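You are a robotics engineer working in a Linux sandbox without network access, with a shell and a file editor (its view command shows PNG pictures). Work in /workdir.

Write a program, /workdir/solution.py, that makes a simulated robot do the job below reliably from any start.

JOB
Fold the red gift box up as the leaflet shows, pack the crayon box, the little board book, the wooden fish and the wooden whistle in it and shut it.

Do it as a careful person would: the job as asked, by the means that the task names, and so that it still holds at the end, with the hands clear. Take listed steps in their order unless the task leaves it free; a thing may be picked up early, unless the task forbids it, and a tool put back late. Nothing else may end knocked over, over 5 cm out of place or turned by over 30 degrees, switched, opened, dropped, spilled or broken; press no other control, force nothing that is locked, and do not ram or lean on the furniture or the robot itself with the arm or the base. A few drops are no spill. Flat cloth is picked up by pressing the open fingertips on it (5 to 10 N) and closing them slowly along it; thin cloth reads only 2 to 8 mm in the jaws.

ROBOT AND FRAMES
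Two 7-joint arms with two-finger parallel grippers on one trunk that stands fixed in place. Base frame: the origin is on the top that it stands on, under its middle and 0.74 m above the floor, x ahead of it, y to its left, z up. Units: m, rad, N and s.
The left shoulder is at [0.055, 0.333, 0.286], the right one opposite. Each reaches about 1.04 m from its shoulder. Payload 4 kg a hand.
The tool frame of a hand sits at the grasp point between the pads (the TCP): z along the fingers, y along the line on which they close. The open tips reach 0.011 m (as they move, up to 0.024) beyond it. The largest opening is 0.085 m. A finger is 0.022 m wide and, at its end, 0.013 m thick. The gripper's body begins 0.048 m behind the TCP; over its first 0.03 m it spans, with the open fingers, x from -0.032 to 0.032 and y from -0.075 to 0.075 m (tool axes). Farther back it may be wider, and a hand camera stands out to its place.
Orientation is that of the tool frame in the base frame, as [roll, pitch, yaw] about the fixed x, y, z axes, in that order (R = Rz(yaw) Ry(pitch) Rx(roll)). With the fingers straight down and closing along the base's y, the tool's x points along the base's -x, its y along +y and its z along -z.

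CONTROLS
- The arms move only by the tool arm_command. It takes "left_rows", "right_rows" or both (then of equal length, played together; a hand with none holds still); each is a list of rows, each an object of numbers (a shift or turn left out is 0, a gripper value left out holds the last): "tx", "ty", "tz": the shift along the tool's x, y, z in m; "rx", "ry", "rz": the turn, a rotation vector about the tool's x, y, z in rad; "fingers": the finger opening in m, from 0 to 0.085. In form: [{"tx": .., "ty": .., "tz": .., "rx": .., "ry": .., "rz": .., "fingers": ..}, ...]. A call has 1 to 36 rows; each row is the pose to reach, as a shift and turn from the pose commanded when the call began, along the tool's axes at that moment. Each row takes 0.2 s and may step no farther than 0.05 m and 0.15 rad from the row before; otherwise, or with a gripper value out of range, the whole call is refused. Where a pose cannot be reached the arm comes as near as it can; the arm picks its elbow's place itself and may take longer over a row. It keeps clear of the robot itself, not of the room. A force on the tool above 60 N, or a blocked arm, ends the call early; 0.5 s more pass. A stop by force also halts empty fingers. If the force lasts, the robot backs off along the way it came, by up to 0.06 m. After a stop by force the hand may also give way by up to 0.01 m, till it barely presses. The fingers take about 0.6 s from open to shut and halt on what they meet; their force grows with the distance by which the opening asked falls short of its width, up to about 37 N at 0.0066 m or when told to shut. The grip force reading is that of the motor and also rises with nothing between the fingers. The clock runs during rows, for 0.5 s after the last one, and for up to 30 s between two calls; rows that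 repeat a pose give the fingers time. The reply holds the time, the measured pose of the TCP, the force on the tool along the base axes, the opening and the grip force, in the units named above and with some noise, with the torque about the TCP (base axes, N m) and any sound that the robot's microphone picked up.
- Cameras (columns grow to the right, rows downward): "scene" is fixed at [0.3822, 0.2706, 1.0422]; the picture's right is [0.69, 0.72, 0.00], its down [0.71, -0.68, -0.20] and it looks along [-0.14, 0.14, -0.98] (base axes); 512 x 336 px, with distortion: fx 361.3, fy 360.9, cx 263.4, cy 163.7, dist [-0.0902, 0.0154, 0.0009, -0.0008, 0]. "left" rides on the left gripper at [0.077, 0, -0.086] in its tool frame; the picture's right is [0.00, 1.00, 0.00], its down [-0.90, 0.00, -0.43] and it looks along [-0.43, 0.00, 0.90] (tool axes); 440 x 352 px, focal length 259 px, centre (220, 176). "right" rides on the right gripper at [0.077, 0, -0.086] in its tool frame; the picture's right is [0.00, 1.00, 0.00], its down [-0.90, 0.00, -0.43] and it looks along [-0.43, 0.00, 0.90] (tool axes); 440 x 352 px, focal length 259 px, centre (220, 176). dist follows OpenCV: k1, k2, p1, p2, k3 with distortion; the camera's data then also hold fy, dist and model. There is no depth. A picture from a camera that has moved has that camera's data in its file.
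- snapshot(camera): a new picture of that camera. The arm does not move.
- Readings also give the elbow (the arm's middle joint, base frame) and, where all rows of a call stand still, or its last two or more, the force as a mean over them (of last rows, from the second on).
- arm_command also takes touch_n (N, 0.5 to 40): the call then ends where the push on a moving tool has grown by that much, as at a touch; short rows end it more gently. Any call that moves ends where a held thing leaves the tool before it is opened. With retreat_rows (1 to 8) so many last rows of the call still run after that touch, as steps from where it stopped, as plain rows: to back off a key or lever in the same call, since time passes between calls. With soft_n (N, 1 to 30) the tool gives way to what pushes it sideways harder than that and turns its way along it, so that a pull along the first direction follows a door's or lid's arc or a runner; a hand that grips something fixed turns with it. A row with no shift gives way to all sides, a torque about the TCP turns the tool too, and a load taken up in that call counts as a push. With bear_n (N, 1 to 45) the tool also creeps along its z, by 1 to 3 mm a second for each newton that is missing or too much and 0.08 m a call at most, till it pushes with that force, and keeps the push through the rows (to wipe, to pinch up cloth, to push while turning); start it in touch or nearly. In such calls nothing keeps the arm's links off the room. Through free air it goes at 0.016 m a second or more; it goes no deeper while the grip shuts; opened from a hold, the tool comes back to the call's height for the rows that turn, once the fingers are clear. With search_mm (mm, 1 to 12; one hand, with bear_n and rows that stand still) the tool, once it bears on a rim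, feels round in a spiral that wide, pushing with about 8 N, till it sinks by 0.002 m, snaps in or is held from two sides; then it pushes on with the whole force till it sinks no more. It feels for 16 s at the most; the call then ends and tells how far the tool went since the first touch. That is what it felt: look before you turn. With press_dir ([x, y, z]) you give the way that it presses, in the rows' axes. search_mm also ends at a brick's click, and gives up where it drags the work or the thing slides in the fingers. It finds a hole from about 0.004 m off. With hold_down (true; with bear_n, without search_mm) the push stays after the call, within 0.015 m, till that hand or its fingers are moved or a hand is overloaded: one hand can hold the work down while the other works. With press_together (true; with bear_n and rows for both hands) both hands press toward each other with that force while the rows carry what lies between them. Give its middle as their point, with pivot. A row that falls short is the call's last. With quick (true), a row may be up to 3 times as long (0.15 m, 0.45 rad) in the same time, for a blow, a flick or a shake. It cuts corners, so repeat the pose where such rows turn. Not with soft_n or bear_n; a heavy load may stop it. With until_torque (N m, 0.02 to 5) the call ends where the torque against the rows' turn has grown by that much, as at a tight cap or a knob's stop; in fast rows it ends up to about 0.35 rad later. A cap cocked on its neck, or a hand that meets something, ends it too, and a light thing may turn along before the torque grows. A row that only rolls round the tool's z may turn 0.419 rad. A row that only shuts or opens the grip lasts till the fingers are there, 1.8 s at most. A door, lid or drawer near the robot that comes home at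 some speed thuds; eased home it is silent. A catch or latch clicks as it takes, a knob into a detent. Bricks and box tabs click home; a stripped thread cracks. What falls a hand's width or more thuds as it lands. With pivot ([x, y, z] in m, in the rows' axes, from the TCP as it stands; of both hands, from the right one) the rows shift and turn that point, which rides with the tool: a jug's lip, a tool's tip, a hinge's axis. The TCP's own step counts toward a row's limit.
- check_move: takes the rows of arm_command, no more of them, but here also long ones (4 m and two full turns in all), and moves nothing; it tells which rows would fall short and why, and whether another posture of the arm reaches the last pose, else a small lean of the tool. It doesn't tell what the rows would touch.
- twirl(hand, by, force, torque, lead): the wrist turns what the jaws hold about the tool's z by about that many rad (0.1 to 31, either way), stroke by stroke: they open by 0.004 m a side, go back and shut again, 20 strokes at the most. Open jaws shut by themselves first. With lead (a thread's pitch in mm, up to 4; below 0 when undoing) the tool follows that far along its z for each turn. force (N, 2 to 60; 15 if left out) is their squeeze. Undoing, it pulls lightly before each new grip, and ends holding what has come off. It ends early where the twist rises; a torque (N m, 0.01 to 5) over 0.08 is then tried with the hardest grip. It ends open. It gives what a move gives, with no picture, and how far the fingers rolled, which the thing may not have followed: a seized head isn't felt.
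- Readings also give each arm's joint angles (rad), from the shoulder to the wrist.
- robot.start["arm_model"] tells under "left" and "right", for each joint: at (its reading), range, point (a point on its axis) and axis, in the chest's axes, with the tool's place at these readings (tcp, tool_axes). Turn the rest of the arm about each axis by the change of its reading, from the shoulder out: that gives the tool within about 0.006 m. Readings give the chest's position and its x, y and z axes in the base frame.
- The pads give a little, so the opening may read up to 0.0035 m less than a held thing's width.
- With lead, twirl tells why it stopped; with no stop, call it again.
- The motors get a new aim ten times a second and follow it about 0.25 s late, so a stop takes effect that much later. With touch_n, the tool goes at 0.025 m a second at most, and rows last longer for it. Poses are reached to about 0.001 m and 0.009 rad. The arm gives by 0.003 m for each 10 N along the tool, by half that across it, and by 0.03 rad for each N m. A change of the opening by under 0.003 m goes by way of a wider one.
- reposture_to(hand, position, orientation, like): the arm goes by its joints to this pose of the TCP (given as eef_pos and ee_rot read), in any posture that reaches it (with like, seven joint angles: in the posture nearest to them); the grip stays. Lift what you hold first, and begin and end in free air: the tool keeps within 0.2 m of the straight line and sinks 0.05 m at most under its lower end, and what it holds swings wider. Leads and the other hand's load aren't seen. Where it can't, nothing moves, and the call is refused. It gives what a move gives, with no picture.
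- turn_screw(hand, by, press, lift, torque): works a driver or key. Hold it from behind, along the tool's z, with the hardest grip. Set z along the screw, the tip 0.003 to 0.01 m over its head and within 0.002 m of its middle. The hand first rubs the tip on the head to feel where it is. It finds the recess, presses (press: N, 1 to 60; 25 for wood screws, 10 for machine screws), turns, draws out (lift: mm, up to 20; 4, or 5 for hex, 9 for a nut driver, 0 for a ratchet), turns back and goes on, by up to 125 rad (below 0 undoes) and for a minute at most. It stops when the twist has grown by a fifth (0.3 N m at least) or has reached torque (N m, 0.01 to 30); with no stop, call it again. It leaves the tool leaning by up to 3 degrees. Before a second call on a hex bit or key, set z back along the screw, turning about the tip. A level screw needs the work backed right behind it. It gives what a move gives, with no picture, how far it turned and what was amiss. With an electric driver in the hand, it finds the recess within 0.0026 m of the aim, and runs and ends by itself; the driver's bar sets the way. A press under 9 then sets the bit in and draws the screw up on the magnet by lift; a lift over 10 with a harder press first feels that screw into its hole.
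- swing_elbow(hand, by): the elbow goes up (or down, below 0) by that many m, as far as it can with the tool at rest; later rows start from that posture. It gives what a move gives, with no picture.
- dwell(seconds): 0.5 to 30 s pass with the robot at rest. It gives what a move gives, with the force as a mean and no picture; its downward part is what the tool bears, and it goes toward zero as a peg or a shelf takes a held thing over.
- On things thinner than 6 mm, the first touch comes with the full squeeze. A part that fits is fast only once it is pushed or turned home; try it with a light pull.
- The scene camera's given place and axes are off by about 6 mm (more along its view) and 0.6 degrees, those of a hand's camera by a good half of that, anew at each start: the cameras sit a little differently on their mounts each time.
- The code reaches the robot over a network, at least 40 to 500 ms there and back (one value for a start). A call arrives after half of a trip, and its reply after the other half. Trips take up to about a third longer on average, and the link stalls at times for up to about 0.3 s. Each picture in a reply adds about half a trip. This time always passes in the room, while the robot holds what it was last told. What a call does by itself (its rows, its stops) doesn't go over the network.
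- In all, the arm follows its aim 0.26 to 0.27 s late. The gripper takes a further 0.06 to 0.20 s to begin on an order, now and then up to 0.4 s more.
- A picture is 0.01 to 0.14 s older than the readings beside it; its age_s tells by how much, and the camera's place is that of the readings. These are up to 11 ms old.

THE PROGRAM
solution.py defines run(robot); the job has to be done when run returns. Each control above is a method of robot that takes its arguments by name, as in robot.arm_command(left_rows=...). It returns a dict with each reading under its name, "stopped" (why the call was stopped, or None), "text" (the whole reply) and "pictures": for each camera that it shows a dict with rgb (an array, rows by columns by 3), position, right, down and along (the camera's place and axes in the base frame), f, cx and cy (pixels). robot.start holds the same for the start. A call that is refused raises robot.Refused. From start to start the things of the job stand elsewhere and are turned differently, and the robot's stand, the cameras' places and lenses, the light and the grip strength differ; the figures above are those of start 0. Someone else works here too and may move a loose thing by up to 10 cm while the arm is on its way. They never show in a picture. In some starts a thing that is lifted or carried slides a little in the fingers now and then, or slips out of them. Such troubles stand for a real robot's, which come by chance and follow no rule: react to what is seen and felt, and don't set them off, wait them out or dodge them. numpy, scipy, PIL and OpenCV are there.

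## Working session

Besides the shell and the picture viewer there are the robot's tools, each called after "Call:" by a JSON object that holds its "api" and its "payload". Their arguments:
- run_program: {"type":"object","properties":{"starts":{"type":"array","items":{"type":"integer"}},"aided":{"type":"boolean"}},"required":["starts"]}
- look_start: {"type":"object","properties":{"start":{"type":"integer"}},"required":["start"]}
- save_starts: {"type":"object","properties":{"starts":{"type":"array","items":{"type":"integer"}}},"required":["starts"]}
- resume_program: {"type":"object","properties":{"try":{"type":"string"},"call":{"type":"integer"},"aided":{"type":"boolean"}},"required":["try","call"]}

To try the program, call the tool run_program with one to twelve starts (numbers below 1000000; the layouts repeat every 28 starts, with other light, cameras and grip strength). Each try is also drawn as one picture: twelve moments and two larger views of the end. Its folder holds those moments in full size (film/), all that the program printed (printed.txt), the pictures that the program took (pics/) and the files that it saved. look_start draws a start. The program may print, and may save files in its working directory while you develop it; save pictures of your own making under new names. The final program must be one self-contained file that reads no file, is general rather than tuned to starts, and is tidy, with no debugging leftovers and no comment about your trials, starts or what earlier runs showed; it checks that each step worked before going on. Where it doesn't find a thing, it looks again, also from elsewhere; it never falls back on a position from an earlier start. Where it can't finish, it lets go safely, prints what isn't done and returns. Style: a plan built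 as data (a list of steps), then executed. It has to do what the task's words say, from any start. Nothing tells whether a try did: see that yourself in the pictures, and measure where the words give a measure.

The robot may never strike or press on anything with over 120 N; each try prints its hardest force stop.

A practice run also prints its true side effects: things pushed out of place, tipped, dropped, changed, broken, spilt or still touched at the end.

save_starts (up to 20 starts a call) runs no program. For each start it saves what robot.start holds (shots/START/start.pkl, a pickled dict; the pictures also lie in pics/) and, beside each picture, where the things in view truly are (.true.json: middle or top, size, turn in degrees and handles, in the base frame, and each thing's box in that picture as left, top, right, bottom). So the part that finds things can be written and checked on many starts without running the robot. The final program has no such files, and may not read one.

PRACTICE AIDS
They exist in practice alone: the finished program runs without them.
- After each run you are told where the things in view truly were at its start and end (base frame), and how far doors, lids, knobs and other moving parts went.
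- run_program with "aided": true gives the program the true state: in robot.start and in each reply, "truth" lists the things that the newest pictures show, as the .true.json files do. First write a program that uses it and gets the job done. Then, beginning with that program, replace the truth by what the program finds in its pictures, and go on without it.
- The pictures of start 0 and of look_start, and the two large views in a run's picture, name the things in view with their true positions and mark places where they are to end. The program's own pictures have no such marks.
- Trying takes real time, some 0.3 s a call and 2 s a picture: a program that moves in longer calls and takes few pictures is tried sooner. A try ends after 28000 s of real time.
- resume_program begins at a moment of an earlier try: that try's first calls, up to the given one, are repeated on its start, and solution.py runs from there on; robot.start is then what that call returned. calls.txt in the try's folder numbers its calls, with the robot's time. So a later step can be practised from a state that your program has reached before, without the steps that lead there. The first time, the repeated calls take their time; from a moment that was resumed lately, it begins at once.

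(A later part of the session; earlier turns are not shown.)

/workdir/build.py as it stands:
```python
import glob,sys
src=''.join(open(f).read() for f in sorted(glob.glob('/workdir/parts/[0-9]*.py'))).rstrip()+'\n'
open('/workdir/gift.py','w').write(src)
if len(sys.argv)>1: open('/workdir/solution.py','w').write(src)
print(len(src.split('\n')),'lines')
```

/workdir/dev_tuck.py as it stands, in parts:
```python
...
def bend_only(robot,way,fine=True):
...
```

```bash
cd /workdir; cat parts/8_planner.py parts/9b_plan.py; cat harness.py
```

```text
# ------------------------------------------------------------------------------------------------ planning
NEVER = 100.0  # the cost of what cannot be done
POST_RADIUS = 0.055
CAMERA, SIGHT = vec(0.077, 0, -0.086), vec(-sin(16.5), 0, cos(16.5))  # the line of sight passes well above the fingers
SLIDE_GRIPS = [(hand, pinch_hold(u, camera)) for hand in HANDS for u in (0.035, -0.035) for camera in SIDES]
DRAG_GRIPS = [(hand, press_hold(0 * Z, heading(a), heading(a), lean, None)) for hand in HANDS for a in range(0, 360, 60) for lean in (0, 25)]
Folding = namedtuple("Folding", "worker hold strokes")
Packing = namedtuple("Packing", "hand grasp way")


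def penalty(value, least, wanted):
    """Nothing from the value wanted up, 1 at the least that will do, and more than NEVER below that."""
    lack = np.maximum(wanted - value, 0) / (wanted - least)
    return NEVER * (lack > 1) + np.minimum(lack, 3) ** 2


def bit_by_bit(rate, places):
    """A rating of many places, worked out for a part of them at a time. Each part begins with the first place."""
    return np.concatenate([rate(np.r_[places[:1], part])[1:] for part in np.array_split(places, 1 + len(places) // 1000)])


def amid(obstacles, balls):
    """The cost of how near an arm, but for its fingers, comes to some points and to the table."""
    distance = np.minimum(obstacles.query(balls[:, :, 3:], distance_upper_bound=0.1)[0], balls[:, :, 3:, 2])
    return penalty((distance - RADII[3:]).min((1, 2)), -0.003, 0.02)


def view(height, lean, distance):
    """The pose that shows a point at some height over a frame's middle, from the frame's +x side."""
    R = tool(X, X, lean)
    return Pose(height * Z - R @ (distance * SIGHT + CAMERA), R, OPEN)


def best_first(options):
    """Those of some options, each led by its cost, that can be done."""
    return [option[1:] for option in sorted(options, key=lambda option: option[0]) if option[0] < NEVER]


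def all_round(point, step=15):
    return np.array([(point[0], point[1], yaw) for yaw in range(-180, 180, step)])


class Planner:
    """Rates ways for the arms and places for the box. Places come as arrays (n, 3) of x, y and yaw."""

    def __init__(self, arm, room):
        self.arm, self.room = arm, room

    def effort(self, hand, places, way):
        """How ill a way suits an arm at each place of the way's frame, and the arm's balls along it."""
        P, R = way_at_places(places, thinned(way, 0.03, 0.25))
        slack, balls = self.arm[hand].along(P, R)
        free = np.minimum(self.arm[hand].from_trunk(balls), self.room.from_others(balls) - RADII)
        return penalty(slack.min(1), 0.08, 0.5) + penalty(free.min((1, 2)), 0.004, 0.04), balls

    def work(self, hand, places, way):
        """The same for a way at the box, where the fingers should keep off the toys on the table."""
        cost, balls = self.effort(hand, places, way)
        return cost + 3 * (1 - self.room.from_toys(balls[:, :, :3]).min((1, 2)) / 0.06) ** 2, balls

    def lying(self, places, states):
        """How ill the card lies at each place while its creases go through some states. The first place will do."""
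        def judged(value, least, wanted):
            return penalty(value, min(least, value[0] - 0.002) if len(states) == 1 else least, wanted)

        local = np.concatenate([card_points(angles)[::2] for angles in states])
        points, first = at_places(places, local), len(local) // len(states)
        weight = at_places(places, np.array([card_points(angles, rims=False).mean(0) for angles in states] + [0 * Z]))
        standing = np.concatenate([points[:, local[:, 2] > 0.008, :2], points[:, :1, :2] + 9], 1)
        from_posts = np.min([norm(standing - post[:2]).min(1) for post in self.room.posts], 0) - POST_RADIUS
        overhang = np.maximum(-self.room.inside(points[:, :first]), 0).max(1)
        return (judged(self.room.inside(weight).min(1), 0.035, 0.09) + judged(from_posts, 0.0, 0.03) + 2 * overhang
                + judged(self.room.from_others(points).min(1), 0.008, 0.04)
                + judged(self.room.from_toys(np.maximum(points[:, :first], (-9, -9, TOY_HEIGHT))).min(1), 0.012, 0.05))

    def folding(self, places, methods):
        """At each place, the cost of the best way of doing a fold, and that way."""
        best, choices = np.full(len(places), np.inf), [None] * len(places)
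        for method in methods:
            for worker in HANDS:
                strokes = [[self.stroke(worker, places, stroke) for stroke in variants] for variants in method.strokes]
                for hold in method.holds:
                    cost, holding = self.work(other(worker), places, hold.way)
                    cost += penalty(self.room.inside(at_places(places, hold.way[-1].p[None]))[:, 0], 0.0, 0.04)
                    picks = []
                    for variants in strokes:
                        costs = np.array([cost + alone for alone, _ in variants])
                        for together, (_, balls) in zip(costs, variants):
                            fit = together < np.minimum(best, NEVER)
                            together[fit] += penalty(gap(balls[fit], holding[fit, -1:]).min((1, 2)), 0.011, 0.03)
                        cost = costs.min(0)
                        picks.append(costs.argmin(0))
                    for k in np.flatnonzero(cost < best):
                        best[k] = cost[k]
                        choices[k] = Folding(worker, hold, [variants[pick[k]] for variants, pick in zip(method.strokes, picks)])
        return best, choices

    def stroke(self, hand, places, stroke):
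        """The cost of a stroke, and the arm's balls along that part of it during which the other hand holds."""
        cost, balls = self.work(hand, places, poses_of(stroke))
        for k, move in enumerate(stroke):
            if move.verb == "lower":
                from_edge = self.room.inside(at_places(places, finger_ends(move.way[-1]))).max(1) + 0.01
                cost += 1.0 + penalty(np.abs(from_edge), 0.02, 0.035)
            if move.verb == "dip":
                cost += penalty(-self.room.inside(at_places(places, finger_ends(move.way[-1]))).max(1), 0.012, 0.035)
            if move.verb == "hold":
                balls = self.effort(hand, places, stroke[k - 1].way[-1:] + poses_of(stroke[k:]))[1]
        return cost, balls

    def taking(self, places, name, obstacles):
        """For each hand and grasp, the cost of taking up a toy at each of some places, amid obstacles."""
        costs = {}
        for grasp in grasps(name):
            way = grasp_way(grasp)
            p, R, opening = way[1]
            fingers = np.array([p + R @ vec(x, side * (opening / 2 + 0.005), reach(opening) - 0.006) for x in (-0.006, 0.006) for side in SIDES])
            for hand in HANDS:
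                cost, balls = self.effort(hand, places, way)
                cost += penalty(obstacles.query(at_places(places, fingers))[0].min(1), 0.007, 0.02)
                costs[hand, grasp] = cost + amid(obstacles, balls)
        return costs

    def drawing(self, toy, name, obstacles):
        """The best way to draw a toy by its top to where it is easily taken up: the cost, hand, way and shift."""
        shifts = np.array([[length * heading(a) for length in np.arange(0, 0.31, 0.03)] for a in range(0, 360, 20)])
        places = (toy.numbers + shifts).reshape(-1, 3)
        points = at_places(places, rim(TOYS[name].outline, 0.015)[0] + 0.008 * Z)
        from_posts = norm(points[:, :, None] - self.room.posts).min((1, 2)) - POST_RADIUS
        track = sum(penalty(value, min(least, value[0] - 0.004), wanted) for value, least, wanted in (
            (self.room.inside(points).min(1), 0.02, 0.05), (from_posts, 0, 0.02), (self.room.from_others(points).min(1), 0.01, 0.04),
            (obstacles.query(points)[0].min(1), 0.004, 0.025)))
        ending = np.min(list(self.taking(places, name, obstacles).values()), 0).reshape(shifts.shape[:2]) + norm(shifts)
        options = []
        for a, camera, lean, outward in product(range(0, 360, 30), SIDES, (10, 25, 40, 52), (0, 1)):
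            way = on_toy(name, heading(a), camera, lean, outward)
            for hand in HANDS:
                cost, balls = self.effort(hand, places, way)
                cost += track + amid(obstacles, balls) + 0.3 * outward
                cost = (np.maximum.accumulate(cost.reshape(ending.shape), 1) * 0.5 + 2 * ending)[:, 1:]
                options.append((cost.min(), hand, toy.way(way), shifts[:, 1:].reshape(-1, 3)[cost.argmin()]))
        return min(options, key=lambda option: option[0])

    def packing(self, places, takings):
        """At each place of the box, the cost of the best way of putting a toy in, and that way."""
        best, choices = np.full(len(places), np.inf), [None] * len(places)
        for (hand, grasp), taking in takings.items():
            for way in slot_ways(grasp):
                cost = taking + self.effort(hand, places, way)[0]
                for k in np.flatnonzero(cost < best):
                    best[k], choices[k] = cost[k], Packing(hand, grasp, way)
        return best, choices

    def setting_aside(self, name, takings, obstacles, track):
        """The cost of the best way of moving a toy to a bare part of the table away from a track, and that way."""
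        spots = self.room.points[::3, ::3].reshape(-1, 3)
        from_track = track.query(spots)[0]
        free = np.minimum.reduce([self.room.inside(spots) - 0.015, self.room.from_others(spots), obstacles.query(spots)[0], from_track - 0.02])
        cramped = penalty(free, 0.055, 0.085) + penalty(from_track, 0, 0.3) + NEVER * (norm(spots) > 0.9)
        roomy = np.argsort(cramped)[:80]
        places = np.concatenate([all_round(spot, 30) for spot in spots[roomy]])
        options = []
        for (hand, grasp), cost in self.taking(places, name, obstacles).items():
            cost += takings[hand, grasp] + np.repeat(cramped[roomy], 12)
            options.append((cost.min(), Packing(hand, grasp, Place(*places[cost.argmin()]).way(grasp_way(grasp)))))
        return min(options, key=lambda option: option[0])

    def viewpoints(self, target, poses, hands, dislike):
        """The hands and poses from which a point on the table is best seen. dislike rates the sides seen from."""
        options, places = [], all_round(target)
        for pose in poses:
            sight = at_places(places, np.linspace(0, 1, 8)[:, None] * (pose.p + pose.R @ CAMERA))
            hidden = np.maximum(0.18 - norm(sight[:, :, None, :2] - self.room.posts[:, :2]).min((1, 2)), 0) / 0.09
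            for hand in hands:
                cost = self.effort(hand, places, [pose])[0] + hidden ** 2 + dislike(places[:, 2])
                options.append((cost.min(), hand, Place(*places[cost.argmin()]).pose(pose)))
        return best_first(options)

    def rests(self, hand, now, avoid):
        """Poses high over the table, near the present one, in which an arm keeps away from the other's balls."""
        places, options = all_round(self.arm[hand].shoulder), []
        poses = [Pose(vec(far, 0, 0.34), tool(X), now.opening) for far in (0.24, 0.32, 0.42, 0.52)]
        barriers = np.cumsum(self.effort(hand, places, poses[:1])[0] > NEVER)
        beyond = barriers != barriers[np.argmin(np.abs(places[:, 2] - np.degrees(self.arm[hand].chart(now)[4])))]
        for pose in poses:
            cost, balls = self.effort(hand, places, [pose])
            cost += np.interp(gap(balls, avoid).min((1, 2)), [-0.2, 0.0, 0.02, 0.08], [6, 3.5, 0.65, 0])
            cost += 0.3 * norm(balls[:, 0, 0] - now.p) + 0.5 * (1 - cos(places[:, 2])) + 1.5 * beyond
            options += [(cost[k], hand, Place(*places[k]).pose(pose)) for k in np.argsort(cost)[:2]]
        return best_first(options)

    def destination(self, place, angles, states, rate):
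        """Where the box is best brought for a step: the cost of the step there, and the legs of the way, if there is one.

        Each leg is a hand, its hold and places. The box is slid by its front wall; flat card is dragged and not turned.
        """
        x, y, yaw = place.numbers
        grips, turns = (SLIDE_GRIPS, np.arange(0, 360, 10)) if angles.get("front", 0) > 60 else (DRAG_GRIPS, vec(0))
        xs, ys = (at + 0.025 * np.arange(np.floor((low - at) / 0.025), (high - at) / 0.025 + 1)
                  for at, low, high in ((x, min(x, 0.1), max(x, 0.55)), (y, min(y, -0.5), max(y, 0.6))))
        lattice = np.stack(np.meshgrid(xs, ys, yaw + turns, indexing="ij"), -1)
        order = np.argsort(norm(lattice - place.numbers).ravel())
        order = order[(self.room.inside(lattice.reshape(-1, 3)[order] * (1, 1, 0)) > 0.03) | (order == order[0])]
        lying = bit_by_bit(lambda part: self.lying(part, [angles]), lattice.reshape(-1, 3)[order])
        order, lying = order[lying < NEVER], lying[lying < NEVER]
        places, count = lattice.reshape(-1, 3)[order], len(order)
        graph = self.slide_graph(grips, np.unravel_index(order, lattice.shape[:3]), lattice.shape[:3], places, lying)
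        costs, before = dijkstra(graph, indices=0, return_predecessors=True)
        bound = costs[:count] + lying
        best, goal = NEVER, None
        for part in np.array_split(np.argsort(bound), 1 + count // 250):
            part = part[bound[part] < best]
            if len(part):
                total = costs[part] + self.lying(places[part], states)
                part, total = part[total < best], total[total < best]
            if len(part):
                total += rate(places[part])[0]
                best, goal = min((best, goal), (total.min(), part[total.argmin()]), key=lambda pair: pair[0])
        if goal is None:
            return NEVER, None
        legs, best = [], best - costs[goal]
        while goal != 0:
            if goal < count:
                legs.insert(0, (*grips[before[goal] // count - 1], []))
            else:
                legs[0][2].insert(0, Place(*places[goal % count]))
            goal = before[goal]
        return best, legs

    def slide_graph(self, grips, cells, shape, places, lying):
        """Nodes for the box at each place: free, and then in each of the grips. Edges for gripping and for sliding."""
        count = len(places)
        number = np.full(np.add(shape, (1, 1, 0)), -1)
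        number[cells] = np.arange(count)
        edges = []
        for layer, (hand, hold) in enumerate(grips, 1):
            cost = bit_by_bit(lambda part: self.work(hand, part, hold.way)[0], places) + lying
            here = np.flatnonzero(cost < NEVER)
            edges += [(here, here + layer * count, (0.15 if hold.verb == "pinch" else 0.3) + 0.1 * cost[here]),
                      (here + layer * count, here, np.full(len(here), 1e-6))]
            for step in np.indices((3, 3, 3)).reshape(3, -1).T - 1:
                there = number[cells[0][here] + step[0], cells[1][here] + step[1], (cells[2][here] + step[2]) % shape[2]]
                free = (there >= 0) & (cost[there] < NEVER) & step.any() & (abs(step[2]) < shape[2])
                edges.append((here[free] + layer * count, there[free] + layer * count, 0.012 * norm(step) * (1 + 3 * cost[there[free]])))
        tails, heads, lengths = (np.concatenate(column) for column in zip(*edges))
        return csr_matrix((lengths, (tails, heads)), shape=((len(grips) + 1) * count,) * 2)


# ------------------------------------------------------------------------------------------------ the plan
Step = namedtuple("Step", "name action toy methods furthest resting besides tolerance seen_from clicks", defaults=[None] * 8)
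SIDE_NAMES = {1: "right", -1: "left"}
ATTEMPTS = 4


def fold(name, methods, furthest, resting, besides=(), tolerance=20, seen_from=0, clicks=False):
    """A fold: the ways of doing it, how far its creases are bent, the angles at which they and others then rest."""
    return Step(name, Job.fold, None, methods, furthest, resting, dict(besides), tolerance, seen_from, clicks)


def both(crease, angle):
    return {(crease, side): angle for side in SIDES}


PLAN = [
    Step("find the things", Job.survey),
    fold("raise the front wall", [front_wall(u) for u in (0.035, -0.035, 0.07, -0.07)], {"front": 150}, {"front": 86}, both("front ear", -10)),
    fold("raise the back wall", [back_wall(side) for side in SIDES], {"back": 150}, {"back": 84}, both("back ear", -16)),
    *[fold(f"fold the {SIDE_NAMES[side]} ears in", [ears(side)], {("front ear", side): 90, ("back ear", side): 90},
           {("front ear", side): 89, ("back ear", side): 89}, tolerance=30, seen_from=90) for side in SIDES],
    *[fold(f"roll the {SIDE_NAMES[side]} wall over its ears and lock it", [side_wall(side, side == SIDES[0])], {("outer", side): 90},
           {("outer", side): 90, ("top", side): 82, ("inner", side): 98}, {"front": 90, "back": 88}, clicks=True) for side in SIDES],
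    *[Step(f"pack the {name}", Job.pack, name) for name in TOYS],
    *[fold(f"fold the lid's {SIDE_NAMES[side]} wing", [wing(side)], {("wing", side): 90}, {("wing", side): 93}) for side in SIDES],
    fold("fold the tuck flap", [tuck_flap(side) for side in SIDES], {"tuck": 110}, {"tuck": 68}),
    fold("shut the lid", [lid()], {"lid": 90}, {"lid": 91, "tuck": 89}, tolerance=15),
]


def carry_out(job, step):
    for attempt in range(ATTEMPTS):
        try:
            step.action(job, step, attempt > 0)
            return True
        except Failed as trouble:
            print(f"Could not {step.name}: {trouble}")
            job.let_go()
            if attempt:
                job.stand_back()
    return False


def run(robot):
    job = Job(robot)
    for number, step in enumerate(PLAN):
        if not carry_out(job, step):
            print("Not done: " + "; ".join(step.name for step in PLAN[number:]))
            return
    print("The box is folded, packed and shut.")
"""dev wrapper: logs to log.txt in the run folder, saves state_<step>.pkl for resuming"""
import sys,time,pickle,traceback,builtins
sys.path.insert(0,'/workdir')
import gift as G
from gift import *
np.set_printoptions(precision=4,suppress=True,linewidth=220)
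NAMES={'crayon box':'crayon box','board book':'little board book','wooden fish':'wooden fish','wooden whistle':'wooden whistle'}
LOG=None; SPY=None
def log(*a):
    LOG.write(f'[{SPY.n}] '+' '.join(str(x) for x in a)+'\n'); LOG.flush()
def short(k): return ''.join(w[0] for w in k.split()) if isinstance(k,str) else ('r' if k[1]>0 else 'l')+''.join(w[0] for w in k[0].split())
def angs(A,m=2.5): return ' '.join(f'{short(k)}={v:.0f}' for k,v in A.items() if abs(v)>=m)
class Spy:
    def __init__(s,robot,n=0):
        s.r=robot; s.start=robot.start; s.Refused=robot.Refused; s.n=n; s.T={}; s.note(robot.start); s.npic=0
    def note(s,r):
        for t in (r.get('truth') or []): s.T[t['name'].replace('red gift box ','')]=t
    def __getattr__(s,name):
        def f(**k):
            r=getattr(s.r,name)(**k); s.n+=1; s.note(r)
            if name=='snapshot': s.npic+=1
            if name in ('arm_command','dwell') and JOB and JOB[0].eyes.place is not None: trace(s,r,k)
            if r.get('stopped') and 'touch_n' not in k: log('   STOP',r['stopped'][:110])
            for l in r['text'].split('\n'):
                if 'short' in l: log('   SHORT',l[:220])
                if 'heard' in l: log('   SOUND',l[:100])
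            return r
        return f
    def place(s,near=None):
        if 'red gift box' not in s.T: return None
        b=s.T['red gift box']; y=b['yaw']
        if near is not None and abs(wrap(y-near.numbers[2]))>90: y+=180
        return Place(*b['centre'][:2],y)
    def now(s): return ' '.join(''.join(w[0] for w in n.split())+'=%d'%round(t['now']) for n,t in s.T.items() if 'now' in t and abs(t['now'])>2.5)
    def err(s,P):
        T=s.place(P)
        return '' if T is None else 'err(u,v,yaw) %.1f %.1f %.1f'%(*(1000*T.local(P.p)[:2]),wrap(P.numbers[2]-T.numbers[2]))
JOB=[];TR=None;LASTT={}
def trace(s,r,k):
    P=JOB[0].eyes.place; h='left' if 'left_rows' in k else 'right' if 'right_rows' in k else LASTT.get('h','left'); LASTT['h']=h
    R=Rotation.from_euler('xyz',r[h+'_ee_rot']).as_matrix(); o=max(r[h+'_opening'],0); tip=P.local(vec(*r[h+'_eef_pos'])+R[:,2]*reach(min(o,.085)))
    ch=[]
    for w in [''.join(x[0] for x in n.split())+'=%d'%round(t['now']) for n,t in s.T.items() if 'now' in t]:
        a,v=w.split('=')
        if abs(LASTT.get(a,0)-int(v))>1: ch.append(w); LASTT[a]=int(v)
    F=lambda h: ' '.join('%d'%round(x) for x in vec(*r[h+'_contact_force'])@P.R)
    TR.write('[%d] %s %s o%.1f F(%s) Fo(%s) %s %s%s\n'%(s.n,h[0],' '.join('%.0f'%(1000*x) for x in tip),1000*o,F(h),F(other(h)),' '.join(ch),s.err(P)[12:],' STOP' if r.get('stopped') else '')); TR.flush()
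def after(cls,name,say):
    f=getattr(cls,name)
    def g(self,*a,**k):
        t=time.process_time()
        try: r=f(self,*a,**k)
        except Failed:
            if name=='check_box': log('  FAILED check_box',say(self,None,*a))
            raise
        m=say(self,r,*a)
        if m is not None: log(' ',name,m,'(%.0fs)'%(time.process_time()-t) if time.process_time()-t>5 else '')
        return r
    setattr(cls,name,g)
def toyerr(name,P):
    t=SPY.T.get(NAMES[name])
    if P is None: return f'{name} none'
    return f'{name} {P.numbers}'+('' if t is None else ' err %.1f %.1f yaw %.0f'%(*(1000*P.local(vec(*t['centre']))[:2]),wrap(2*(P.numbers[2]-t['yaw']))/2))
LASTA={}
def diff(now):
    out=[]
    for w in now.split():
        k,v=w.split('=')
        if abs(LASTA.get(k,0)-int(v))>2: out.append(w); LASTA[k]=int(v)
    return ' '.join(out)
TN={'front':'front wall','back':'back wall','lid':'lid','tuck':'tuck flap','front ear':'front ear','back ear':'back ear','wing':'lid wing','outer':'outer wall','top':'wall top','inner':'inner wall'}
def TRUE(k):
    n=TN[k] if isinstance(k,str) else ('right ' if k[1]>0 else 'left ')+TN[k[0]]
    return SPY.T.get(n,{}).get('now',0)
def hook():
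    G.print=lambda *a: (log('PRINT',*a),builtins.print(*a))
    after(Eyes,'look',lambda e,r,*a: f'{np.round(e.place.numbers,3)} {SPY.err(e.place)} | {angs({k:v for k,v in r.items() if abs(v-TRUE(k))>6},0)} | T {diff(SPY.now())}')
    after(Eyes,'survey',lambda e,r: f'{e.place.numbers} {SPY.err(e.place)} sides {[(round(float(np.degrees(np.arctan2(o[1],o[0])))),round(float(d),3)) for o,d in e.room.sides]}')
    after(Eyes,'spot_toy',lambda e,r,p,name,*a: toyerr(name,r)+' scores %s'%np.round(SCORES[-2:],2))
    after(Eyes,'check_box',lambda e,r,h: f'q={FITS[-1][2]:.2f} d={np.round(1000*e.place.local(FITS[-1][0].p)[:2],1)} {wrap(FITS[-1][0].numbers[2]-e.place.numbers[2]):.1f} {SPY.err(e.place)}')
    def dev(b,h): return norm(b.arm[h].posture(*b.pose(h)[:2])[1]-b.last[h+'_elbow'])
    cl=Body.call
    def call(b,name,**k):
        d0={h:dev(b,h) for h in HANDS}; r=cl(b,name,**k)
        for h in HANDS:
            if abs(dev(b,h)-d0[h])>0.03 and ELBOW: log('     elbow',name[:5],h[0],'%.2f->%.2f'%(d0[h],dev(b,h)),'J3 %.2f J6 %.2f J7 %.2f'%tuple(b.last[h+'_joint angles'][i] for i in (2,5,6)))
        return r
    Body.call=call
    tv=Body.travel
    def travel(b,h,goal,*a,**k):
        try: return tv(b,h,goal,*a,**k)
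        except Failed as e: log('   TRAVELFAIL',h,np.round(goal.p,3),'j0 %.0f'%np.degrees(b.arm[h].chart(goal)[4]),'from',np.round(b.pose(h).p,3),'other',np.round(b.pose(other(h)).p,3),e); raise
    Body.travel=travel
    after(Body,'wait',lambda b,r,s: f'{s} '+diff(SPY.now()) if s>2 else None)
    after(Planner,'destination',lambda p,r,*a: '%.2f '%r[0]+' ; '.join(f'{h} {len(pl)} -> {pl[-1].numbers}' for h,_,pl in r[1] or []))
    after(Planner,'setting_aside',lambda p,r,n,*a: f'{n} {r[0]:.2f} {r[1].hand} {r[1].way[1].p}')
    ss=G.slot_shifts
    def slot_shifts(*a):
        r=ss(*a); log('  slot_shifts',[np.round(1000*x).tolist() for x in r]); return r
    G.slot_shifts=slot_shifts
    after(Job,'put_down',lambda j,r,*a: None if r else 'MET SOMETHING')
    after(Planner,'drawing',lambda p,r,*a: f'{r[0]:.2f} {r[1]} lean {np.degrees(np.arccos(-r[2][1].R[2,2])):.0f} by {r[3]}')
    after(Eyes,'toy_in_box',lambda e,r,n: f'{n} {e.packed[n].numbers if r else None} score {SCORES[-1]:.2f} true '+(str(SPY.place(e.place).local(vec(*SPY.T[NAMES[n]]["centre"]))) if NAMES[n] in SPY.T else ''))
    after(Job,'holds',lambda j,r,h,n: f'{r} {j.body.opening(h):.4f}')
    after(Job,'nip',lambda j,r,h: f'{h} {j.body.opening(h):.4f}')
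    def chosen(j,r,states,rate):
        here=j.eyes.place.numbers[None]
        return f'{here[0]} {r[0]} cost {rate(here)[0][0]:.2f} lying {j.planner.lying(here,states)[0]:.2f}'
    after(Job,'bring_box',chosen)
    st,mm,fc=G.search_toy,G.mismatch,G.fit_card
    def search_toy(*a,**k):
        r=st(*a,**k); SCORES.append(r[1]); return r
    def mismatch(*a):
        r=mm(*a); MIS.append(int(r)); return r
    def fit(p,pl,A,*a,**k):
        r=fc(p,pl,A,*a,**k); FITS.append(r)
        if len(p)>1: log('      fit q=%.2f mis=%d'%(r[2],mm(p,*r[:2])),angs({k:v for k,v in r[1].items() if abs(v-A.get(k,0))>4}))
        return r
    G.search_toy,G.mismatch,G.fit_card=search_toy,mismatch,fit
ELBOW=False;FITS=[];SCORES=[];MIS=[]
KEEP=('packed','lens','place','angles','toys','overview','ours')
def save(job,name):
    e=job.eyes; d={k:getattr(e,k) for k in KEEP}; ov=d.pop('overview'); import os,gzip
    if not os.path.exists('overview.gz'): pickle.dump(ov[-2:],gzip.open('overview.gz','wb',1))
    pickle.dump((d,e.room.__dict__,job.body.aim,SPY.n,SPY.T),gzip.open(name,'wb',1))
def restore(job,path):
    import gzip,os; d,room,aim,n,T=pickle.load(gzip.open(path,'rb')); d['overview']=pickle.load(gzip.open(os.path.dirname(path)+'/overview.gz','rb')); job.eyes.__dict__.update(d); job.room.__dict__.update(room); job.body.aim={h:opened(job.body.pose(h),aim[h].opening) for h in HANDS}; SPY.n=n; SPY.T={**T,**SPY.T}
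def begin(robot,state=None):
    global LOG,SPY,TR
    TR=open('trace.txt','w')
    LOG=open('log.txt','w'); SPY=Spy(robot); hook()
    if state and 'arm_model' not in robot.start:
        SPY.start=dict(pickle.load(open('/workdir/shots/0/start.pkl','rb')),**robot.start)
    job=Job(SPY); JOB.append(job)
    if state: restore(job,'/workdir/runs/'+state)
    return job,SPY
def steps(job,first=0,last=99):
    for k,step in list(enumerate(G.PLAN))[first:last+1]:
        t=time.process_time(); log('STEP',k,step.name)
        try: ok=G.carry_out(job,step)
        except Exception: log(traceback.format_exc()); raise
        log('END',k,ok,'cpu %.0f'%(time.process_time()-t),'pics',SPY.npic,'t %.0f'%job.body.last['time_s'])
        if not ok: print('FAILED at',k,step.name); return False
        save(job,f'state_{k}.pkl')
    return True
def verbose(job,names=None):
    b=job.body; f=b.play
    def play(hand,poses,**o):
        r=f(hand,poses,**o); P=job.eyes.place; p=b.pose(hand); tip=P.local(p.p+p.R[:,2]*reach(p.opening))
        now=' '.join(w for w in SPY.now().split() if names is None or w.split('=')[0] in names)
        t=SPY.T.get('red gift box')
        log('    ',hand[0],'tip',np.round(1000*tip,1),'o %.1f'%(1000*b.opening(hand)),'F',np.round(b.force(hand)@P.R,0),'Fo',np.round(b.force(other(hand))@P.R,0),now,SPY.err(P),t and t['tilt']); return r
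    b.play=play
def verbose_in(job,step_idx,names):
    """log the moves of the working hand during one step's perform"""
    f=job.perform
    def perform(*a):
        old=job.body.play; verbose(job,names)
        try: return f(*a)
        finally: job.body.play=old
    job.perform=perform
def fine(job):
    """one call per waypoint"""
    b=job.body; m=b.move
    def move(hand,way,step=0.045,carrying=False):
        if len(way)<14 and step<0.02:
            for p in way: m(hand,[p],step,carrying)
        else: m(hand,way,step,carrying)
    b.move=move
```

```bash
cd /workdir; cat parts/4_body.py parts/3_arm.py; sed -n 1,172p parts/1_geometry.py; ls runs | tail -20
```

```text
# ------------------------------------------------------------------------------------------------ moving
STIFFNESS = 2500.0  # N for each m that the fingertips are pushed aside


class Body:
    """The two hands, moved along ways of poses in the base frame."""

    def __init__(self, robot):
        self.robot, self.last = robot, robot.start
        self.arm = {hand: Arm(robot.start, hand) for hand in HANDS}
        self.aim = {hand: self.pose(hand) for hand in HANDS}
        self.dice = np.random.default_rng(0)
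        self.clicked = False

    def call(self, name, **arguments):
        try:
            reply = getattr(self.robot, name)(**arguments)
        except self.robot.Refused as refusal:
            raise Failed(f"{name} was refused: {refusal}")
        if "left_eef_pos" in reply:
            self.last = reply
        self.clicked |= "click" in reply["text"]
        return reply

    def pose(self, hand):
        R = Rotation.from_euler("xyz", self.last[hand + "_ee_rot"]).as_matrix()
        return Pose(vec(*self.last[hand + "_eef_pos"]), R, min(max(self.opening(hand), 0.0), OPEN))

    def force(self, hand):
        return vec(*self.last[hand + "_contact_force"])

    def opening(self, hand):
        return self.last[hand + "_opening"]

    def balls(self, hand):
        return self.arm[hand].balls(*self.pose(hand)[:2], vec(*self.last[hand + "_elbow"]))

    def miss(self, hand, pose):
        now = self.pose(hand)
        return max(norm(now.p - pose.p), 0.1 * norm(rotvec(now.R.T @ pose.R)))

    def wait(self, seconds):
        self.call("dwell", seconds=float(seconds))

    def picture(self, hand):
        return self.call("snapshot", camera=hand)["pictures"][hand]

    def play(self, hand, poses, **options):
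        """One call with a row for each pose. Gives why it was stopped, or None."""
        p, R, _ = self.aim[hand]
        names = ("tx", "ty", "tz", "rx", "ry", "rz", "fingers")
        rows = [dict(zip(names, map(float, [*(R.T @ (q - p)), *rotvec(R.T @ Q), opening]))) for q, Q, opening in poses]
        stopped = self.call("arm_command", **{hand + "_rows": rows}, **options)["stopped"]
        giving_way = norm(self.force(hand)) > 2.5 and self.miss(hand, poses[-1]) < 0.02 and not stopped and not options
        self.aim[hand] = poses[-1] if giving_way else opened(self.pose(hand), poses[-1].opening)
        return stopped

    def move(self, hand, way, step=0.045, carrying=False):
        """Follow a way. The fingers leaving the card also stops a call; unless something is carried, go on then."""
        todo = densify([self.aim[hand], *way], step)
        for _ in range(30):
            todo = densify([self.aim[hand], todo[0]]) + todo[1:]
            part, todo = todo[:36], todo[36:]
            stopped = self.play(hand, part)
            if stopped and (carrying or "left the tool" not in stopped):
                raise Failed(f"the {hand} hand was stopped: {stopped}")
            if "out of reach" in self.last["text"] and self.miss(hand, part[-1]) > 0.003:
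                raise Blocked(f"the {hand} hand fell short of its way")
            if stopped:
                todo = part[int(np.argmin([self.miss(hand, pose) for pose in part])):] + todo
            if not todo:
                return
        raise Failed(f"the {hand} hand kept being stopped")

    def grip(self, hand, opening):
        """Gives the opening at which the fingers came to rest."""
        self.play(hand, [opened(self.aim[hand], opening)])
        return self.opening(hand)

    def feel(self, hand, pose):
        """Go toward a pose until something is touched. Gives where that was, or None."""
        touched = self.play(hand, densify([self.aim[hand], pose], 0.005)[:36], touch_n=4.0)
        return self.pose(hand) if touched else None

    def press(self, hand, pose, newtons):
        """Set the fingertips down at a pose and keep them pressed there, with no strain to the side."""
        self.move(hand, [shifted(pose, 0.004 * Z)])
        self.move(hand, [shifted(pose, -0.002 * Z)] * 2, step=0.004)
        sideways = 0 * Z
        for _ in range(3):
            self.play(hand, [shifted(self.aim[hand], sideways / STIFFNESS)] * 4, bear_n=newtons, hold_down=True,
                      press_dir=(pose.R.T @ -Z).tolist())
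            sideways = self.force(hand) * (1, 1, 0)
            if norm(sideways) < 3:
                break
        if self.force(hand)[2] < 0.5 * newtons or self.miss(hand, pose) > 0.008:
            raise Failed("the holding hand did not come to bear on the card")

    def push(self, hand, start, end, newtons):
        """Push from one pose to another, and up to 3 mm beyond it till the push is so hard. Gives the shift beyond it."""
        toward, beyond = unit(end.p - start.p), 0.0
        self.move(hand, [start, end, end, end], 0.004)
        for _ in range(3):
            lack = newtons + self.force(hand) @ toward
            if lack < 1 or beyond >= 0.003:
                break
            beyond = min(beyond + lack / STIFFNESS, 0.003)
            self.move(hand, [shifted(end, beyond * toward)] * 3)
        return beyond * toward

    def drag(self, hand, pose, by, newtons):
        """Feel down onto a thing at about a pose, press on it, draw the fingertips along and lift them."""
        self.move(hand, [raised(pose, 0.025)])
        touch = self.feel(hand, raised(pose, -0.006))
        if touch is None:
            raise Failed("there was nothing under the fingertips")
        touch = opened(touch, pose.opening)
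        down = raised(touch, -newtons / STIFFNESS)
        down = shifted(down, self.push(hand, touch, down, newtons))
        self.move(hand, [shifted(down, by)], 0.005)
        self.move(hand, [drawn_back(shifted(down, by), 0.08)])

    def route(self, hand, goal, room, carrying):
        """The best of many ways through the air to a pose, or None where all of them touch something."""
        arm, standing = self.arm[hand], self.balls(other(hand))
        ends = np.array([arm.chart(self.aim[hand]), arm.chart(goal)])
        best = np.inf, None, False
        centre, t = ends, np.linspace(0, 1, 12, endpoint=False)[:, None]
        for spread in (0.15, 0.6, 1.2, 0.4, 0.2):
            chance = self.dice.random((80, 2, 4))
            vias = centre + spread * self.dice.normal(size=(80, 2, 6)) * (0.15, 0.15, 0.6, 0.07, 0.3, 0.06) * chance[:, :1, 3:]
            if centre is ends:
                vias[..., :2] *= 1 - min(spread, 1) * chance[..., :1]
                vias[..., 3] += np.minimum(1.3 * spread * chance[:, :1, 2], 1) * (0.21 - ends[:, 3])
                vias[..., 5] = np.maximum(ends[:, 5], 0.38 * chance[:, :1, 1])
                vias[0] = ends
            corners = np.concatenate([np.tile(ends[0], (80, 1, 1)), vias, np.tile(ends[1], (80, 1, 1))], 1)
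            lines = corners[:, :-1, None] + np.diff(corners, axis=1)[:, :, None] * t
            P, R = arm.charted(np.concatenate([lines.reshape(80, -1, 6), corners[:, -1:]], 1))
            slack, balls = arm.along(P, R)
            free = np.minimum.reduce([gap(balls, standing) - 0.005, arm.from_trunk(balls), room.clearance(balls)])
            near_ends = [free[:, [k]] + 0.3 * norm(balls - balls[:, [k]]) for k in (0, -1)]
            tight = np.maximum(np.minimum(0.04, np.minimum(*near_ends)) - free, 0).max((1, 2))
            strained = np.maximum(np.minimum(0.5, slack[:, [0, -1]].min()) - slack, 0).max(1)
            cost = norm(np.diff(balls[:, :, [0, 1, 12]], axis=1)).mean(-1).sum(1) + 25 * tight + strained
            if carrying:
                cost += 10 * np.maximum(0.07 - room.inside(P), 0).mean(1) + P[..., 2].max(1)
            safe = (free > np.minimum(free[:, [0, -1]].min(1, keepdims=True), 0.004) - 0.004).all((1, 2))
            safe &= slack.min(1) > min(0.05, slack[:, [0, -1]].min()) - 0.01
            safe &= (P[..., 2].min(1) > ends[:, 5].min() - 0.004) | (not carrying)
            k = np.argmin(cost + 10 * ~safe)
            if cost[k] + 10 * ~safe[k] < best[0]:
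                best = cost[k] + 10 * ~safe[k], [Pose(p, Q, goal.opening) for p, Q in zip(P[k], R[k])], safe[k]
                chosen, easy = vias[k], safe[k] and tight[k] < 0.004 and strained[k] < 0.1 and not carrying
            if easy:
                break
            centre = chosen if spread != 0.15 and (best[2] or spread > 1) else ends
        return best[1] if best[2] else None

    def raise_elbow(self, hand):
        """The ways are planned with the elbow on top and the upper arm untwisted, but both stray as the arm moves."""
        pose = self.pose(hand)
        joints, top, _ = self.arm[hand].posture(pose.p, pose.R)
        if norm(top - self.last[hand + "_elbow"]) > 0.055:
            self.call("swing_elbow", hand=hand, by=float(top[2] - self.last[hand + "_elbow"][2] + 0.02))
        if abs(self.last[hand + "_joint angles"][2]) > 1.7 and pose.p[2] > 0.27:
            with suppress(Failed):
                self.call("reposture_to", hand=hand, position=pose.p.tolist(), orientation=list(self.last[hand + "_ee_rot"]),
                          like=(joints * self.arm[hand].senses).tolist())
            self.aim[hand] = opened(self.pose(hand), self.aim[hand].opening)

    def travel(self, hand, goal, room, carrying=False):
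        if gap(self.arm[hand].along(*arrays([goal]))[1], self.balls(other(hand))).min() < -0.01:
            raise Blocked(f"the other arm is in the {hand} hand's way")
        for _ in range(3):
            if self.miss(hand, goal) > 0.012:
                self.raise_elbow(hand)
                way = self.route(hand, goal, room, carrying)
                with suppress(Blocked):
                    if way:
                        self.move(hand, thinned(way, 0.025, 0.09)[1:], carrying=carrying)
                        self.raise_elbow(hand)
        if self.miss(hand, goal) > 0.012:
            raise Blocked(f"no free way for the {hand} hand")
        if self.miss(hand, goal) > 0.003 or self.aim[hand].opening != goal.opening:
            self.move(hand, [goal], carrying=carrying)


# ------------------------------------------------------------------------------------------------ the arms
UPPER_ARM, FOREARM, WRIST = 0.421, 0.3144, 0.3095
BASE_RADIUS = 0.06
HAND_BALLS = np.array([  # tool x, y, z and radius
    [0, 0, -0.005, 0.026], [0, 0.05, -0.02, 0.02], [0, -0.05, -0.02, 0.02], [0, 0.055, -0.055, 0.024],
    [0, -0.055, -0.055, 0.024], [0, 0.055, -0.085, 0.024], [0, -0.055, -0.085, 0.024], [0, 0, -0.075, 0.04],
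    [0, 0, -0.12, 0.045], [0, 0, -0.17, 0.046], [0, 0, -0.22, 0.046], [0, 0, -0.27, 0.05], [0.077, 0, -0.1, 0.026],
    [0.06, 0.025, -0.165, 0.025], [0.06, -0.025, -0.165, 0.025], [-0.042, 0, -0.105, 0.026]])
FORE_BALLS, UPPER_BALLS = np.linspace(0, 1, 6), vec(0.85, 0.65, 0.45, 0.25)
RADII = np.r_[HAND_BALLS[:, 3], np.full(len(FORE_BALLS) + len(UPPER_BALLS), 0.056)]
OUTER = len(HAND_BALLS) + 3  # the balls of the hand, the wrist and half of the forearm


class Arm:
    """One arm with its elbow up: what it reaches and where its links then are."""

    def __init__(self, start, hand):
        model, chest = start["arm_model"][hand], np.array(start["chest axes"]).T
        foot, shoulder = (chest @ point + start["chest position"] for point in model["point"][:2])
        self.shoulder = vec(foot[0], foot[1], shoulder[2])
        self.limit = np.array(model["range"])[:, 1]
        self.senses = np.where(np.arange(7) % 2, 1.0, np.sign(model["axis"][0][2]))

    def posture(self, P, R):
        """Joint angles (rad), elbow and wrist for tool poses P (..., 3) and R (..., 3, 3)."""
        wrist = P - WRIST * R[..., 2]
        d, along = norm(wrist - self.shoulder), unit(wrist - self.shoulder)
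        side = unit(np.cross(Z, along))
        c = np.clip((UPPER_ARM ** 2 + d ** 2 - FOREARM ** 2) / (2 * UPPER_ARM * d), -1, 1)[..., None]
        upper = c * along + np.sqrt(1 - c ** 2) * np.cross(along, side)
        elbow = self.shoulder + UPPER_ARM * upper
        fore, ahead = unit(wrist - elbow), np.cross(side, Z)
        M = np.stack([np.cross(side, fore), side, fore], -2) @ R
        bend = (d ** 2 - UPPER_ARM ** 2 - FOREARM ** 2) / (2 * UPPER_ARM * FOREARM)
        joints = [np.arctan2(ahead[..., 1], ahead[..., 0]), np.arctan2((upper * ahead).sum(-1), upper[..., 2]), 0 * d,
                  np.arccos(np.clip(bend, -1, 1)), np.arctan2(M[..., 1, 2], M[..., 0, 2]),
                  np.arccos(np.clip(M[..., 2, 2], -1, 1)), np.arctan2(M[..., 2, 1], M[..., 2, 0])]
        return np.stack(joints, -1), elbow, wrist

    def balls(self, P, R, elbow):
        """The centres (..., n, 3) of the balls that cover the hand and the links."""
        wrist = P - WRIST * R[..., 2]
        links = [wrist + (elbow - wrist) * t for t in FORE_BALLS]
        links += [self.shoulder + (elbow - self.shoulder) * t for t in UPPER_BALLS]
        hand = P[..., None, :] + HAND_BALLS[:, :3] @ np.swapaxes(R, -1, -2)
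        return np.concatenate([hand, np.stack(links, -2)], -2)

    def along(self, P, R):
        """At each pose of ways (..., n, 3): the slack (rad) to joint limits and singular postures, and the balls."""
        joints, elbow, _ = self.posture(P, R)
        slack = np.minimum((self.limit - np.abs(joints)).min(-1), np.minimum(joints[..., 3] - 0.3, joints[..., 5] - 0.1))
        jump = np.abs(np.diff(joints, axis=-2, prepend=joints[..., :1, :])).max(-1)
        return np.where(jump > 3.2, -1.0, slack), self.balls(P, R, elbow)

    def from_trunk(self, balls):
        """How far each ball is from the pillar and from the bases of the arms."""
        def post(x, y, radius):
            return norm(balls[..., :2] - (x, y)) - RADII - radius
        own = post(*self.shoulder[:2], BASE_RADIUS)
        own[(np.arange(len(RADII)) >= OUTER) | (balls[..., 2] > 0.52)] = np.inf
        pillar = post(0, 0, np.interp(balls[..., 2], [0.15, 0.22], [0.05, 0.022]))
        return np.minimum.reduce([own, pillar, post(self.shoulder[0], -self.shoulder[1], BASE_RADIUS)])

    def chart(self, pose):
        """Six numbers in which straight lines suit the arm: the lean, the roll, and the wrist's place round the base."""
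        joints, _, wrist = self.posture(pose.p, pose.R)
        local = matrix(-joints[0] * Z) @ pose.R
        lean = unit(np.cross(-Z, local[:, 2])) * np.arccos(np.clip(-local[2, 2], -1, 1))
        camera = matrix(-lean) @ local[:, 0]
        roll = np.arctan2(camera[1], camera[0])
        roll += 2 * np.pi * np.round((joints[6] - roll) / (2 * np.pi))
        return vec(lean[0], lean[1], roll, norm((wrist - self.shoulder)[:2]), joints[0], pose.p[2])

    def charted(self, chart):
        """The tool poses for numbers (..., 6) of the chart."""
        swing = matrix(chart[..., 4:5] * Z)
        R = swing @ matrix(chart[..., :3] * vec(1, 1, 0)) @ matrix(chart[..., 2:3] * Z) @ tool(X)
        P = self.shoulder + chart[..., 3:4] * swing[..., 0] + WRIST * R[..., 2]
        P[..., 2] = chart[..., 5]
        return P, R


def gap(a, b):
    """How far each ball (..., n, 3) of one arm is from the other arm's."""
    square = (a ** 2).sum(-1)[..., :, None] + (b ** 2).sum(-1)[..., None, :] - 2 * a @ np.swapaxes(b, -1, -2)
    return (np.sqrt(np.maximum(square, 0)) - RADII).min(-1) - RADII


"""Fold the red gift box, pack the four toys in it and shut it.

The box is described in its own frame: u to its right, v toward its lid, z up from the table.
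Lengths are in metres and angles in degrees unless a name or a comment says otherwise.
"""
from collections import namedtuple
from contextlib import suppress
from itertools import product

import cv2
import numpy as np
from scipy import ndimage
from scipy.sparse import csr_matrix
from scipy.sparse.csgraph import dijkstra
from scipy.spatial import cKDTree
from scipy.spatial.transform import Rotation

# ------------------------------------------------------------------------------------------------ geometry
X, Y, Z = np.eye(3)
HANDS = ("left", "right")
OPEN = 0.085
Pose = namedtuple("Pose", "p R opening")


class Failed(Exception):
    """Something could not be done."""


class Blocked(Failed):
    """A hand could not get to a place, though it met nothing."""


def vec(*numbers):
    return np.array(numbers, float)


def norm(v):
    return np.sqrt(np.einsum("...i,...i", v, v))


def unit(v):
    return v / np.maximum(norm(v), 1e-12)[..., None]


def cos(degrees):
    return np.cos(np.radians(degrees))


def sin(degrees):
    return np.sin(np.radians(degrees))


def wrap(degrees):
    return (degrees + 180.0) % 360.0 - 180.0


def heading(degrees):
    return vec(cos(degrees), sin(degrees), 0)


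def matrix(vectors):
    """The rotations of rotation vectors (..., 3) in rad."""
    vectors = np.array(vectors, float)
    return Rotation.from_rotvec(vectors.reshape(-1, 3)).as_matrix().reshape(*vectors.shape, 3)


def rotvec(R):
    return Rotation.from_matrix(R).as_rotvec()


def turn(axis, degrees):
    return matrix(np.radians(degrees)[..., None] * axis)


def other(hand):
    return HANDS[1 - HANDS.index(hand)]


def tool(camera_side, toward=X, lean=0.0):
    """Tool axes: the fingers down, the camera on the given side, the wrist then leaned toward a direction."""
    return turn(unit(np.cross(Z, toward)), lean) @ np.stack([camera_side, np.cross(-Z, camera_side), -Z], 1)


def reach(opening):
    """How far the fingertips stand out beyond the TCP."""
    return np.sqrt(0.057 ** 2 - (opening / 2 - 0.0058) ** 2) - 0.0328


def tips(point, R, opening=0.0, edge=0):
    """The pose with the middle of the fingertips, or their edge on the tool's +x or -x side, at a point."""
    return Pose(point - R @ vec(0.011 * edge, 0, reach(opening)), R, opening)


def finger_ends(pose, back=0.0):
    """The corners (4, 3) of the fingers' backs at their tips, or so far behind them."""
    return pose.p + np.array([(x, y * (pose.opening / 2 + 0.006), reach(pose.opening) - back) for x in (-0.011, 0.011) for y in (-1, 1)]) @ pose.R.T


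def shifted(pose, by):
    return pose._replace(p=pose.p + by)


def raised(pose, by=0.08):
    return shifted(pose, by * Z)


def drawn_back(pose, by):
    return shifted(pose, -by * pose.R[:, 2])


def opened(pose, opening):
    return pose._replace(opening=opening)


def spun(way):
    """The same way with the camera on the other side."""
    return [pose._replace(R=pose.R * vec(-1, -1, 1)) for pose in way]


def arrays(way):
    return np.array([pose.p for pose in way]), np.array([pose.R for pose in way])


def densify(way, step=0.045, angle=0.135):
    """The poses along a way after its first, no farther apart than a step and an angle (rad)."""
    poses = []
    for a, b in zip(way, way[1:]):
        twist = rotvec(a.R.T @ b.R)
        count = max(1, int(np.ceil(max(norm(b.p - a.p) / step, norm(twist) / angle))))
        poses += [Pose(a.p + (b.p - a.p) * t, a.R @ matrix(twist * t), b.opening) for t in np.arange(1, count + 1) / count]
    return poses


def thinned(way, step, angle):
    """A way without the poses that lie within a step and an angle (rad) of the one before."""
    kept = way[:1]
    for pose in way[1:-1]:
        if norm(pose.p - kept[-1].p) > step or norm(rotvec(kept[-1].R.T @ pose.R)) > angle:
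            kept.append(pose)
    return kept + way[1:][-1:]


class Place:
    """A frame on the table: a thing's middle and its turn."""

    def __init__(self, x, y, yaw):
        self.numbers = vec(x, y, wrap(yaw))
        self.p, self.R = vec(x, y, 0), turn(Z, yaw)

    def point(self, local):
        return local @ self.R.T + self.p

    def local(self, point):
        return (point - self.p) @ self.R

    def pose(self, pose):
        return Pose(self.point(pose.p), self.R @ pose.R, pose.opening)

    def way(self, poses):
        return [self.pose(pose) for pose in poses]


def at_places(places, points):
    """Points (n, 3) of a thing's frame in the base frame, for each of its places (m, 3)."""
    return points @ np.swapaxes(turn(Z, places[:, 2]), 1, 2) + (places * vec(1, 1, 0))[:, None]


def way_at_places(places, way):
    P, R = arrays(way)
    return at_places(places, P), turn(Z, places[:, 2])[:, None] @ R


065_start58
065_start74
066_start65
066_start66
066_start67
066_start71
066_start73
066_start75
066_start81
066_start87
067_start62
067_start73
067_start78
067_start81
067_start87
068_start81
070_start73
071_start73
072_start73
073_start73
```

```bash
cd /workdir; cat > solution.py <<'E'
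import sys; sys.path.insert(0,'/workdir')
from dev_tuck import *
def run(robot):
    bend_only(robot,new,fine=True)
E
python build.py; cat runs/073_start73/trace.txt | tail -50; cat runs/073_start73/calls.txt | sed -n 560,572p
```

```text
1924 lines
[535] l -32 86 208 o36.2 F(-1 0 0) Fo(-1 3 7) liw=98 lwt=81 low=90 lfe=90 lbe=90 llw=94 fw=89 bw=84 l=2 tf=36 rfe=90 row=90 rwt=81 rbe=90 rlw=98 riw=98  2.1 -0.7 0.2
[536] l -30 80 206 o36.2 F(0 0 1) Fo(-1 2 9) l=4  2.1 -0.7 0.2
[537] l -29 76 202 o36.2 F(-1 0 0) Fo(-2 1 7)   2.1 -0.7 0.2
[538] l -29 71 200 o36.2 F(0 0 1) Fo(-2 2 9) bw=86  2.1 -0.7 0.2
[539] l -30 66 195 o36.2 F(0 1 1) Fo(-1 2 9) l=6 tf=38  2.1 -0.7 0.2
[540] l -30 63 189 o36.2 F(0 1 1) Fo(0 1 6) bw=89  2.1 -0.7 0.2
[541] l -30 61 185 o36.2 F(1 2 1) Fo(-1 2 8) l=8  2.1 -0.7 0.2
[542] l -29 59 181 o36.2 F(-1 0 2) Fo(-1 2 8) bw=91  2.1 -0.7 0.2
[543] l -30 59 177 o36.2 F(0 1 3) Fo(-1 2 8) l=10  2.1 -0.7 0.2
[544] l -30 58 170 o36.2 F(1 1 3) Fo(-1 1 8) l=12  2.1 -0.7 0.2
[545] l -30 57 163 o36.2 F(1 1 0) Fo(-1 1 9) tf=34  2.4 0.3 0.2
[546] l -31 54 158 o36.2 F(0 1 1) Fo(-2 1 8) l=14 tf=31  2.4 0.3 0.2
[547] l -30 55 154 o36.2 F(0 2 1) Fo(-1 0 6)   2.4 0.3 0.2
[548] l -29 54 151 o36.2 F(-1 1 2) Fo(0 -1 6) l=12  2.4 0.3 0.2
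[549] l -29 54 151 o36.2 F(1 1 0) Fo(-1 0 8)   2.4 0.3 0.2
560 1703.1 s arm_command
561 1704.3 s arm_command
562 1705.6 s arm_command
563 1709.7 s arm_command
564 1711.9 s arm_command
565 1713.3 s arm_command
566 1714.4 s arm_command
567 1721.3 s arm_command
568 1722.4 s arm_command
569 1723.3 s arm_command
570 1724.3 s arm_command
571 1725.2 s arm_command
572 1726.0 s arm_command
```

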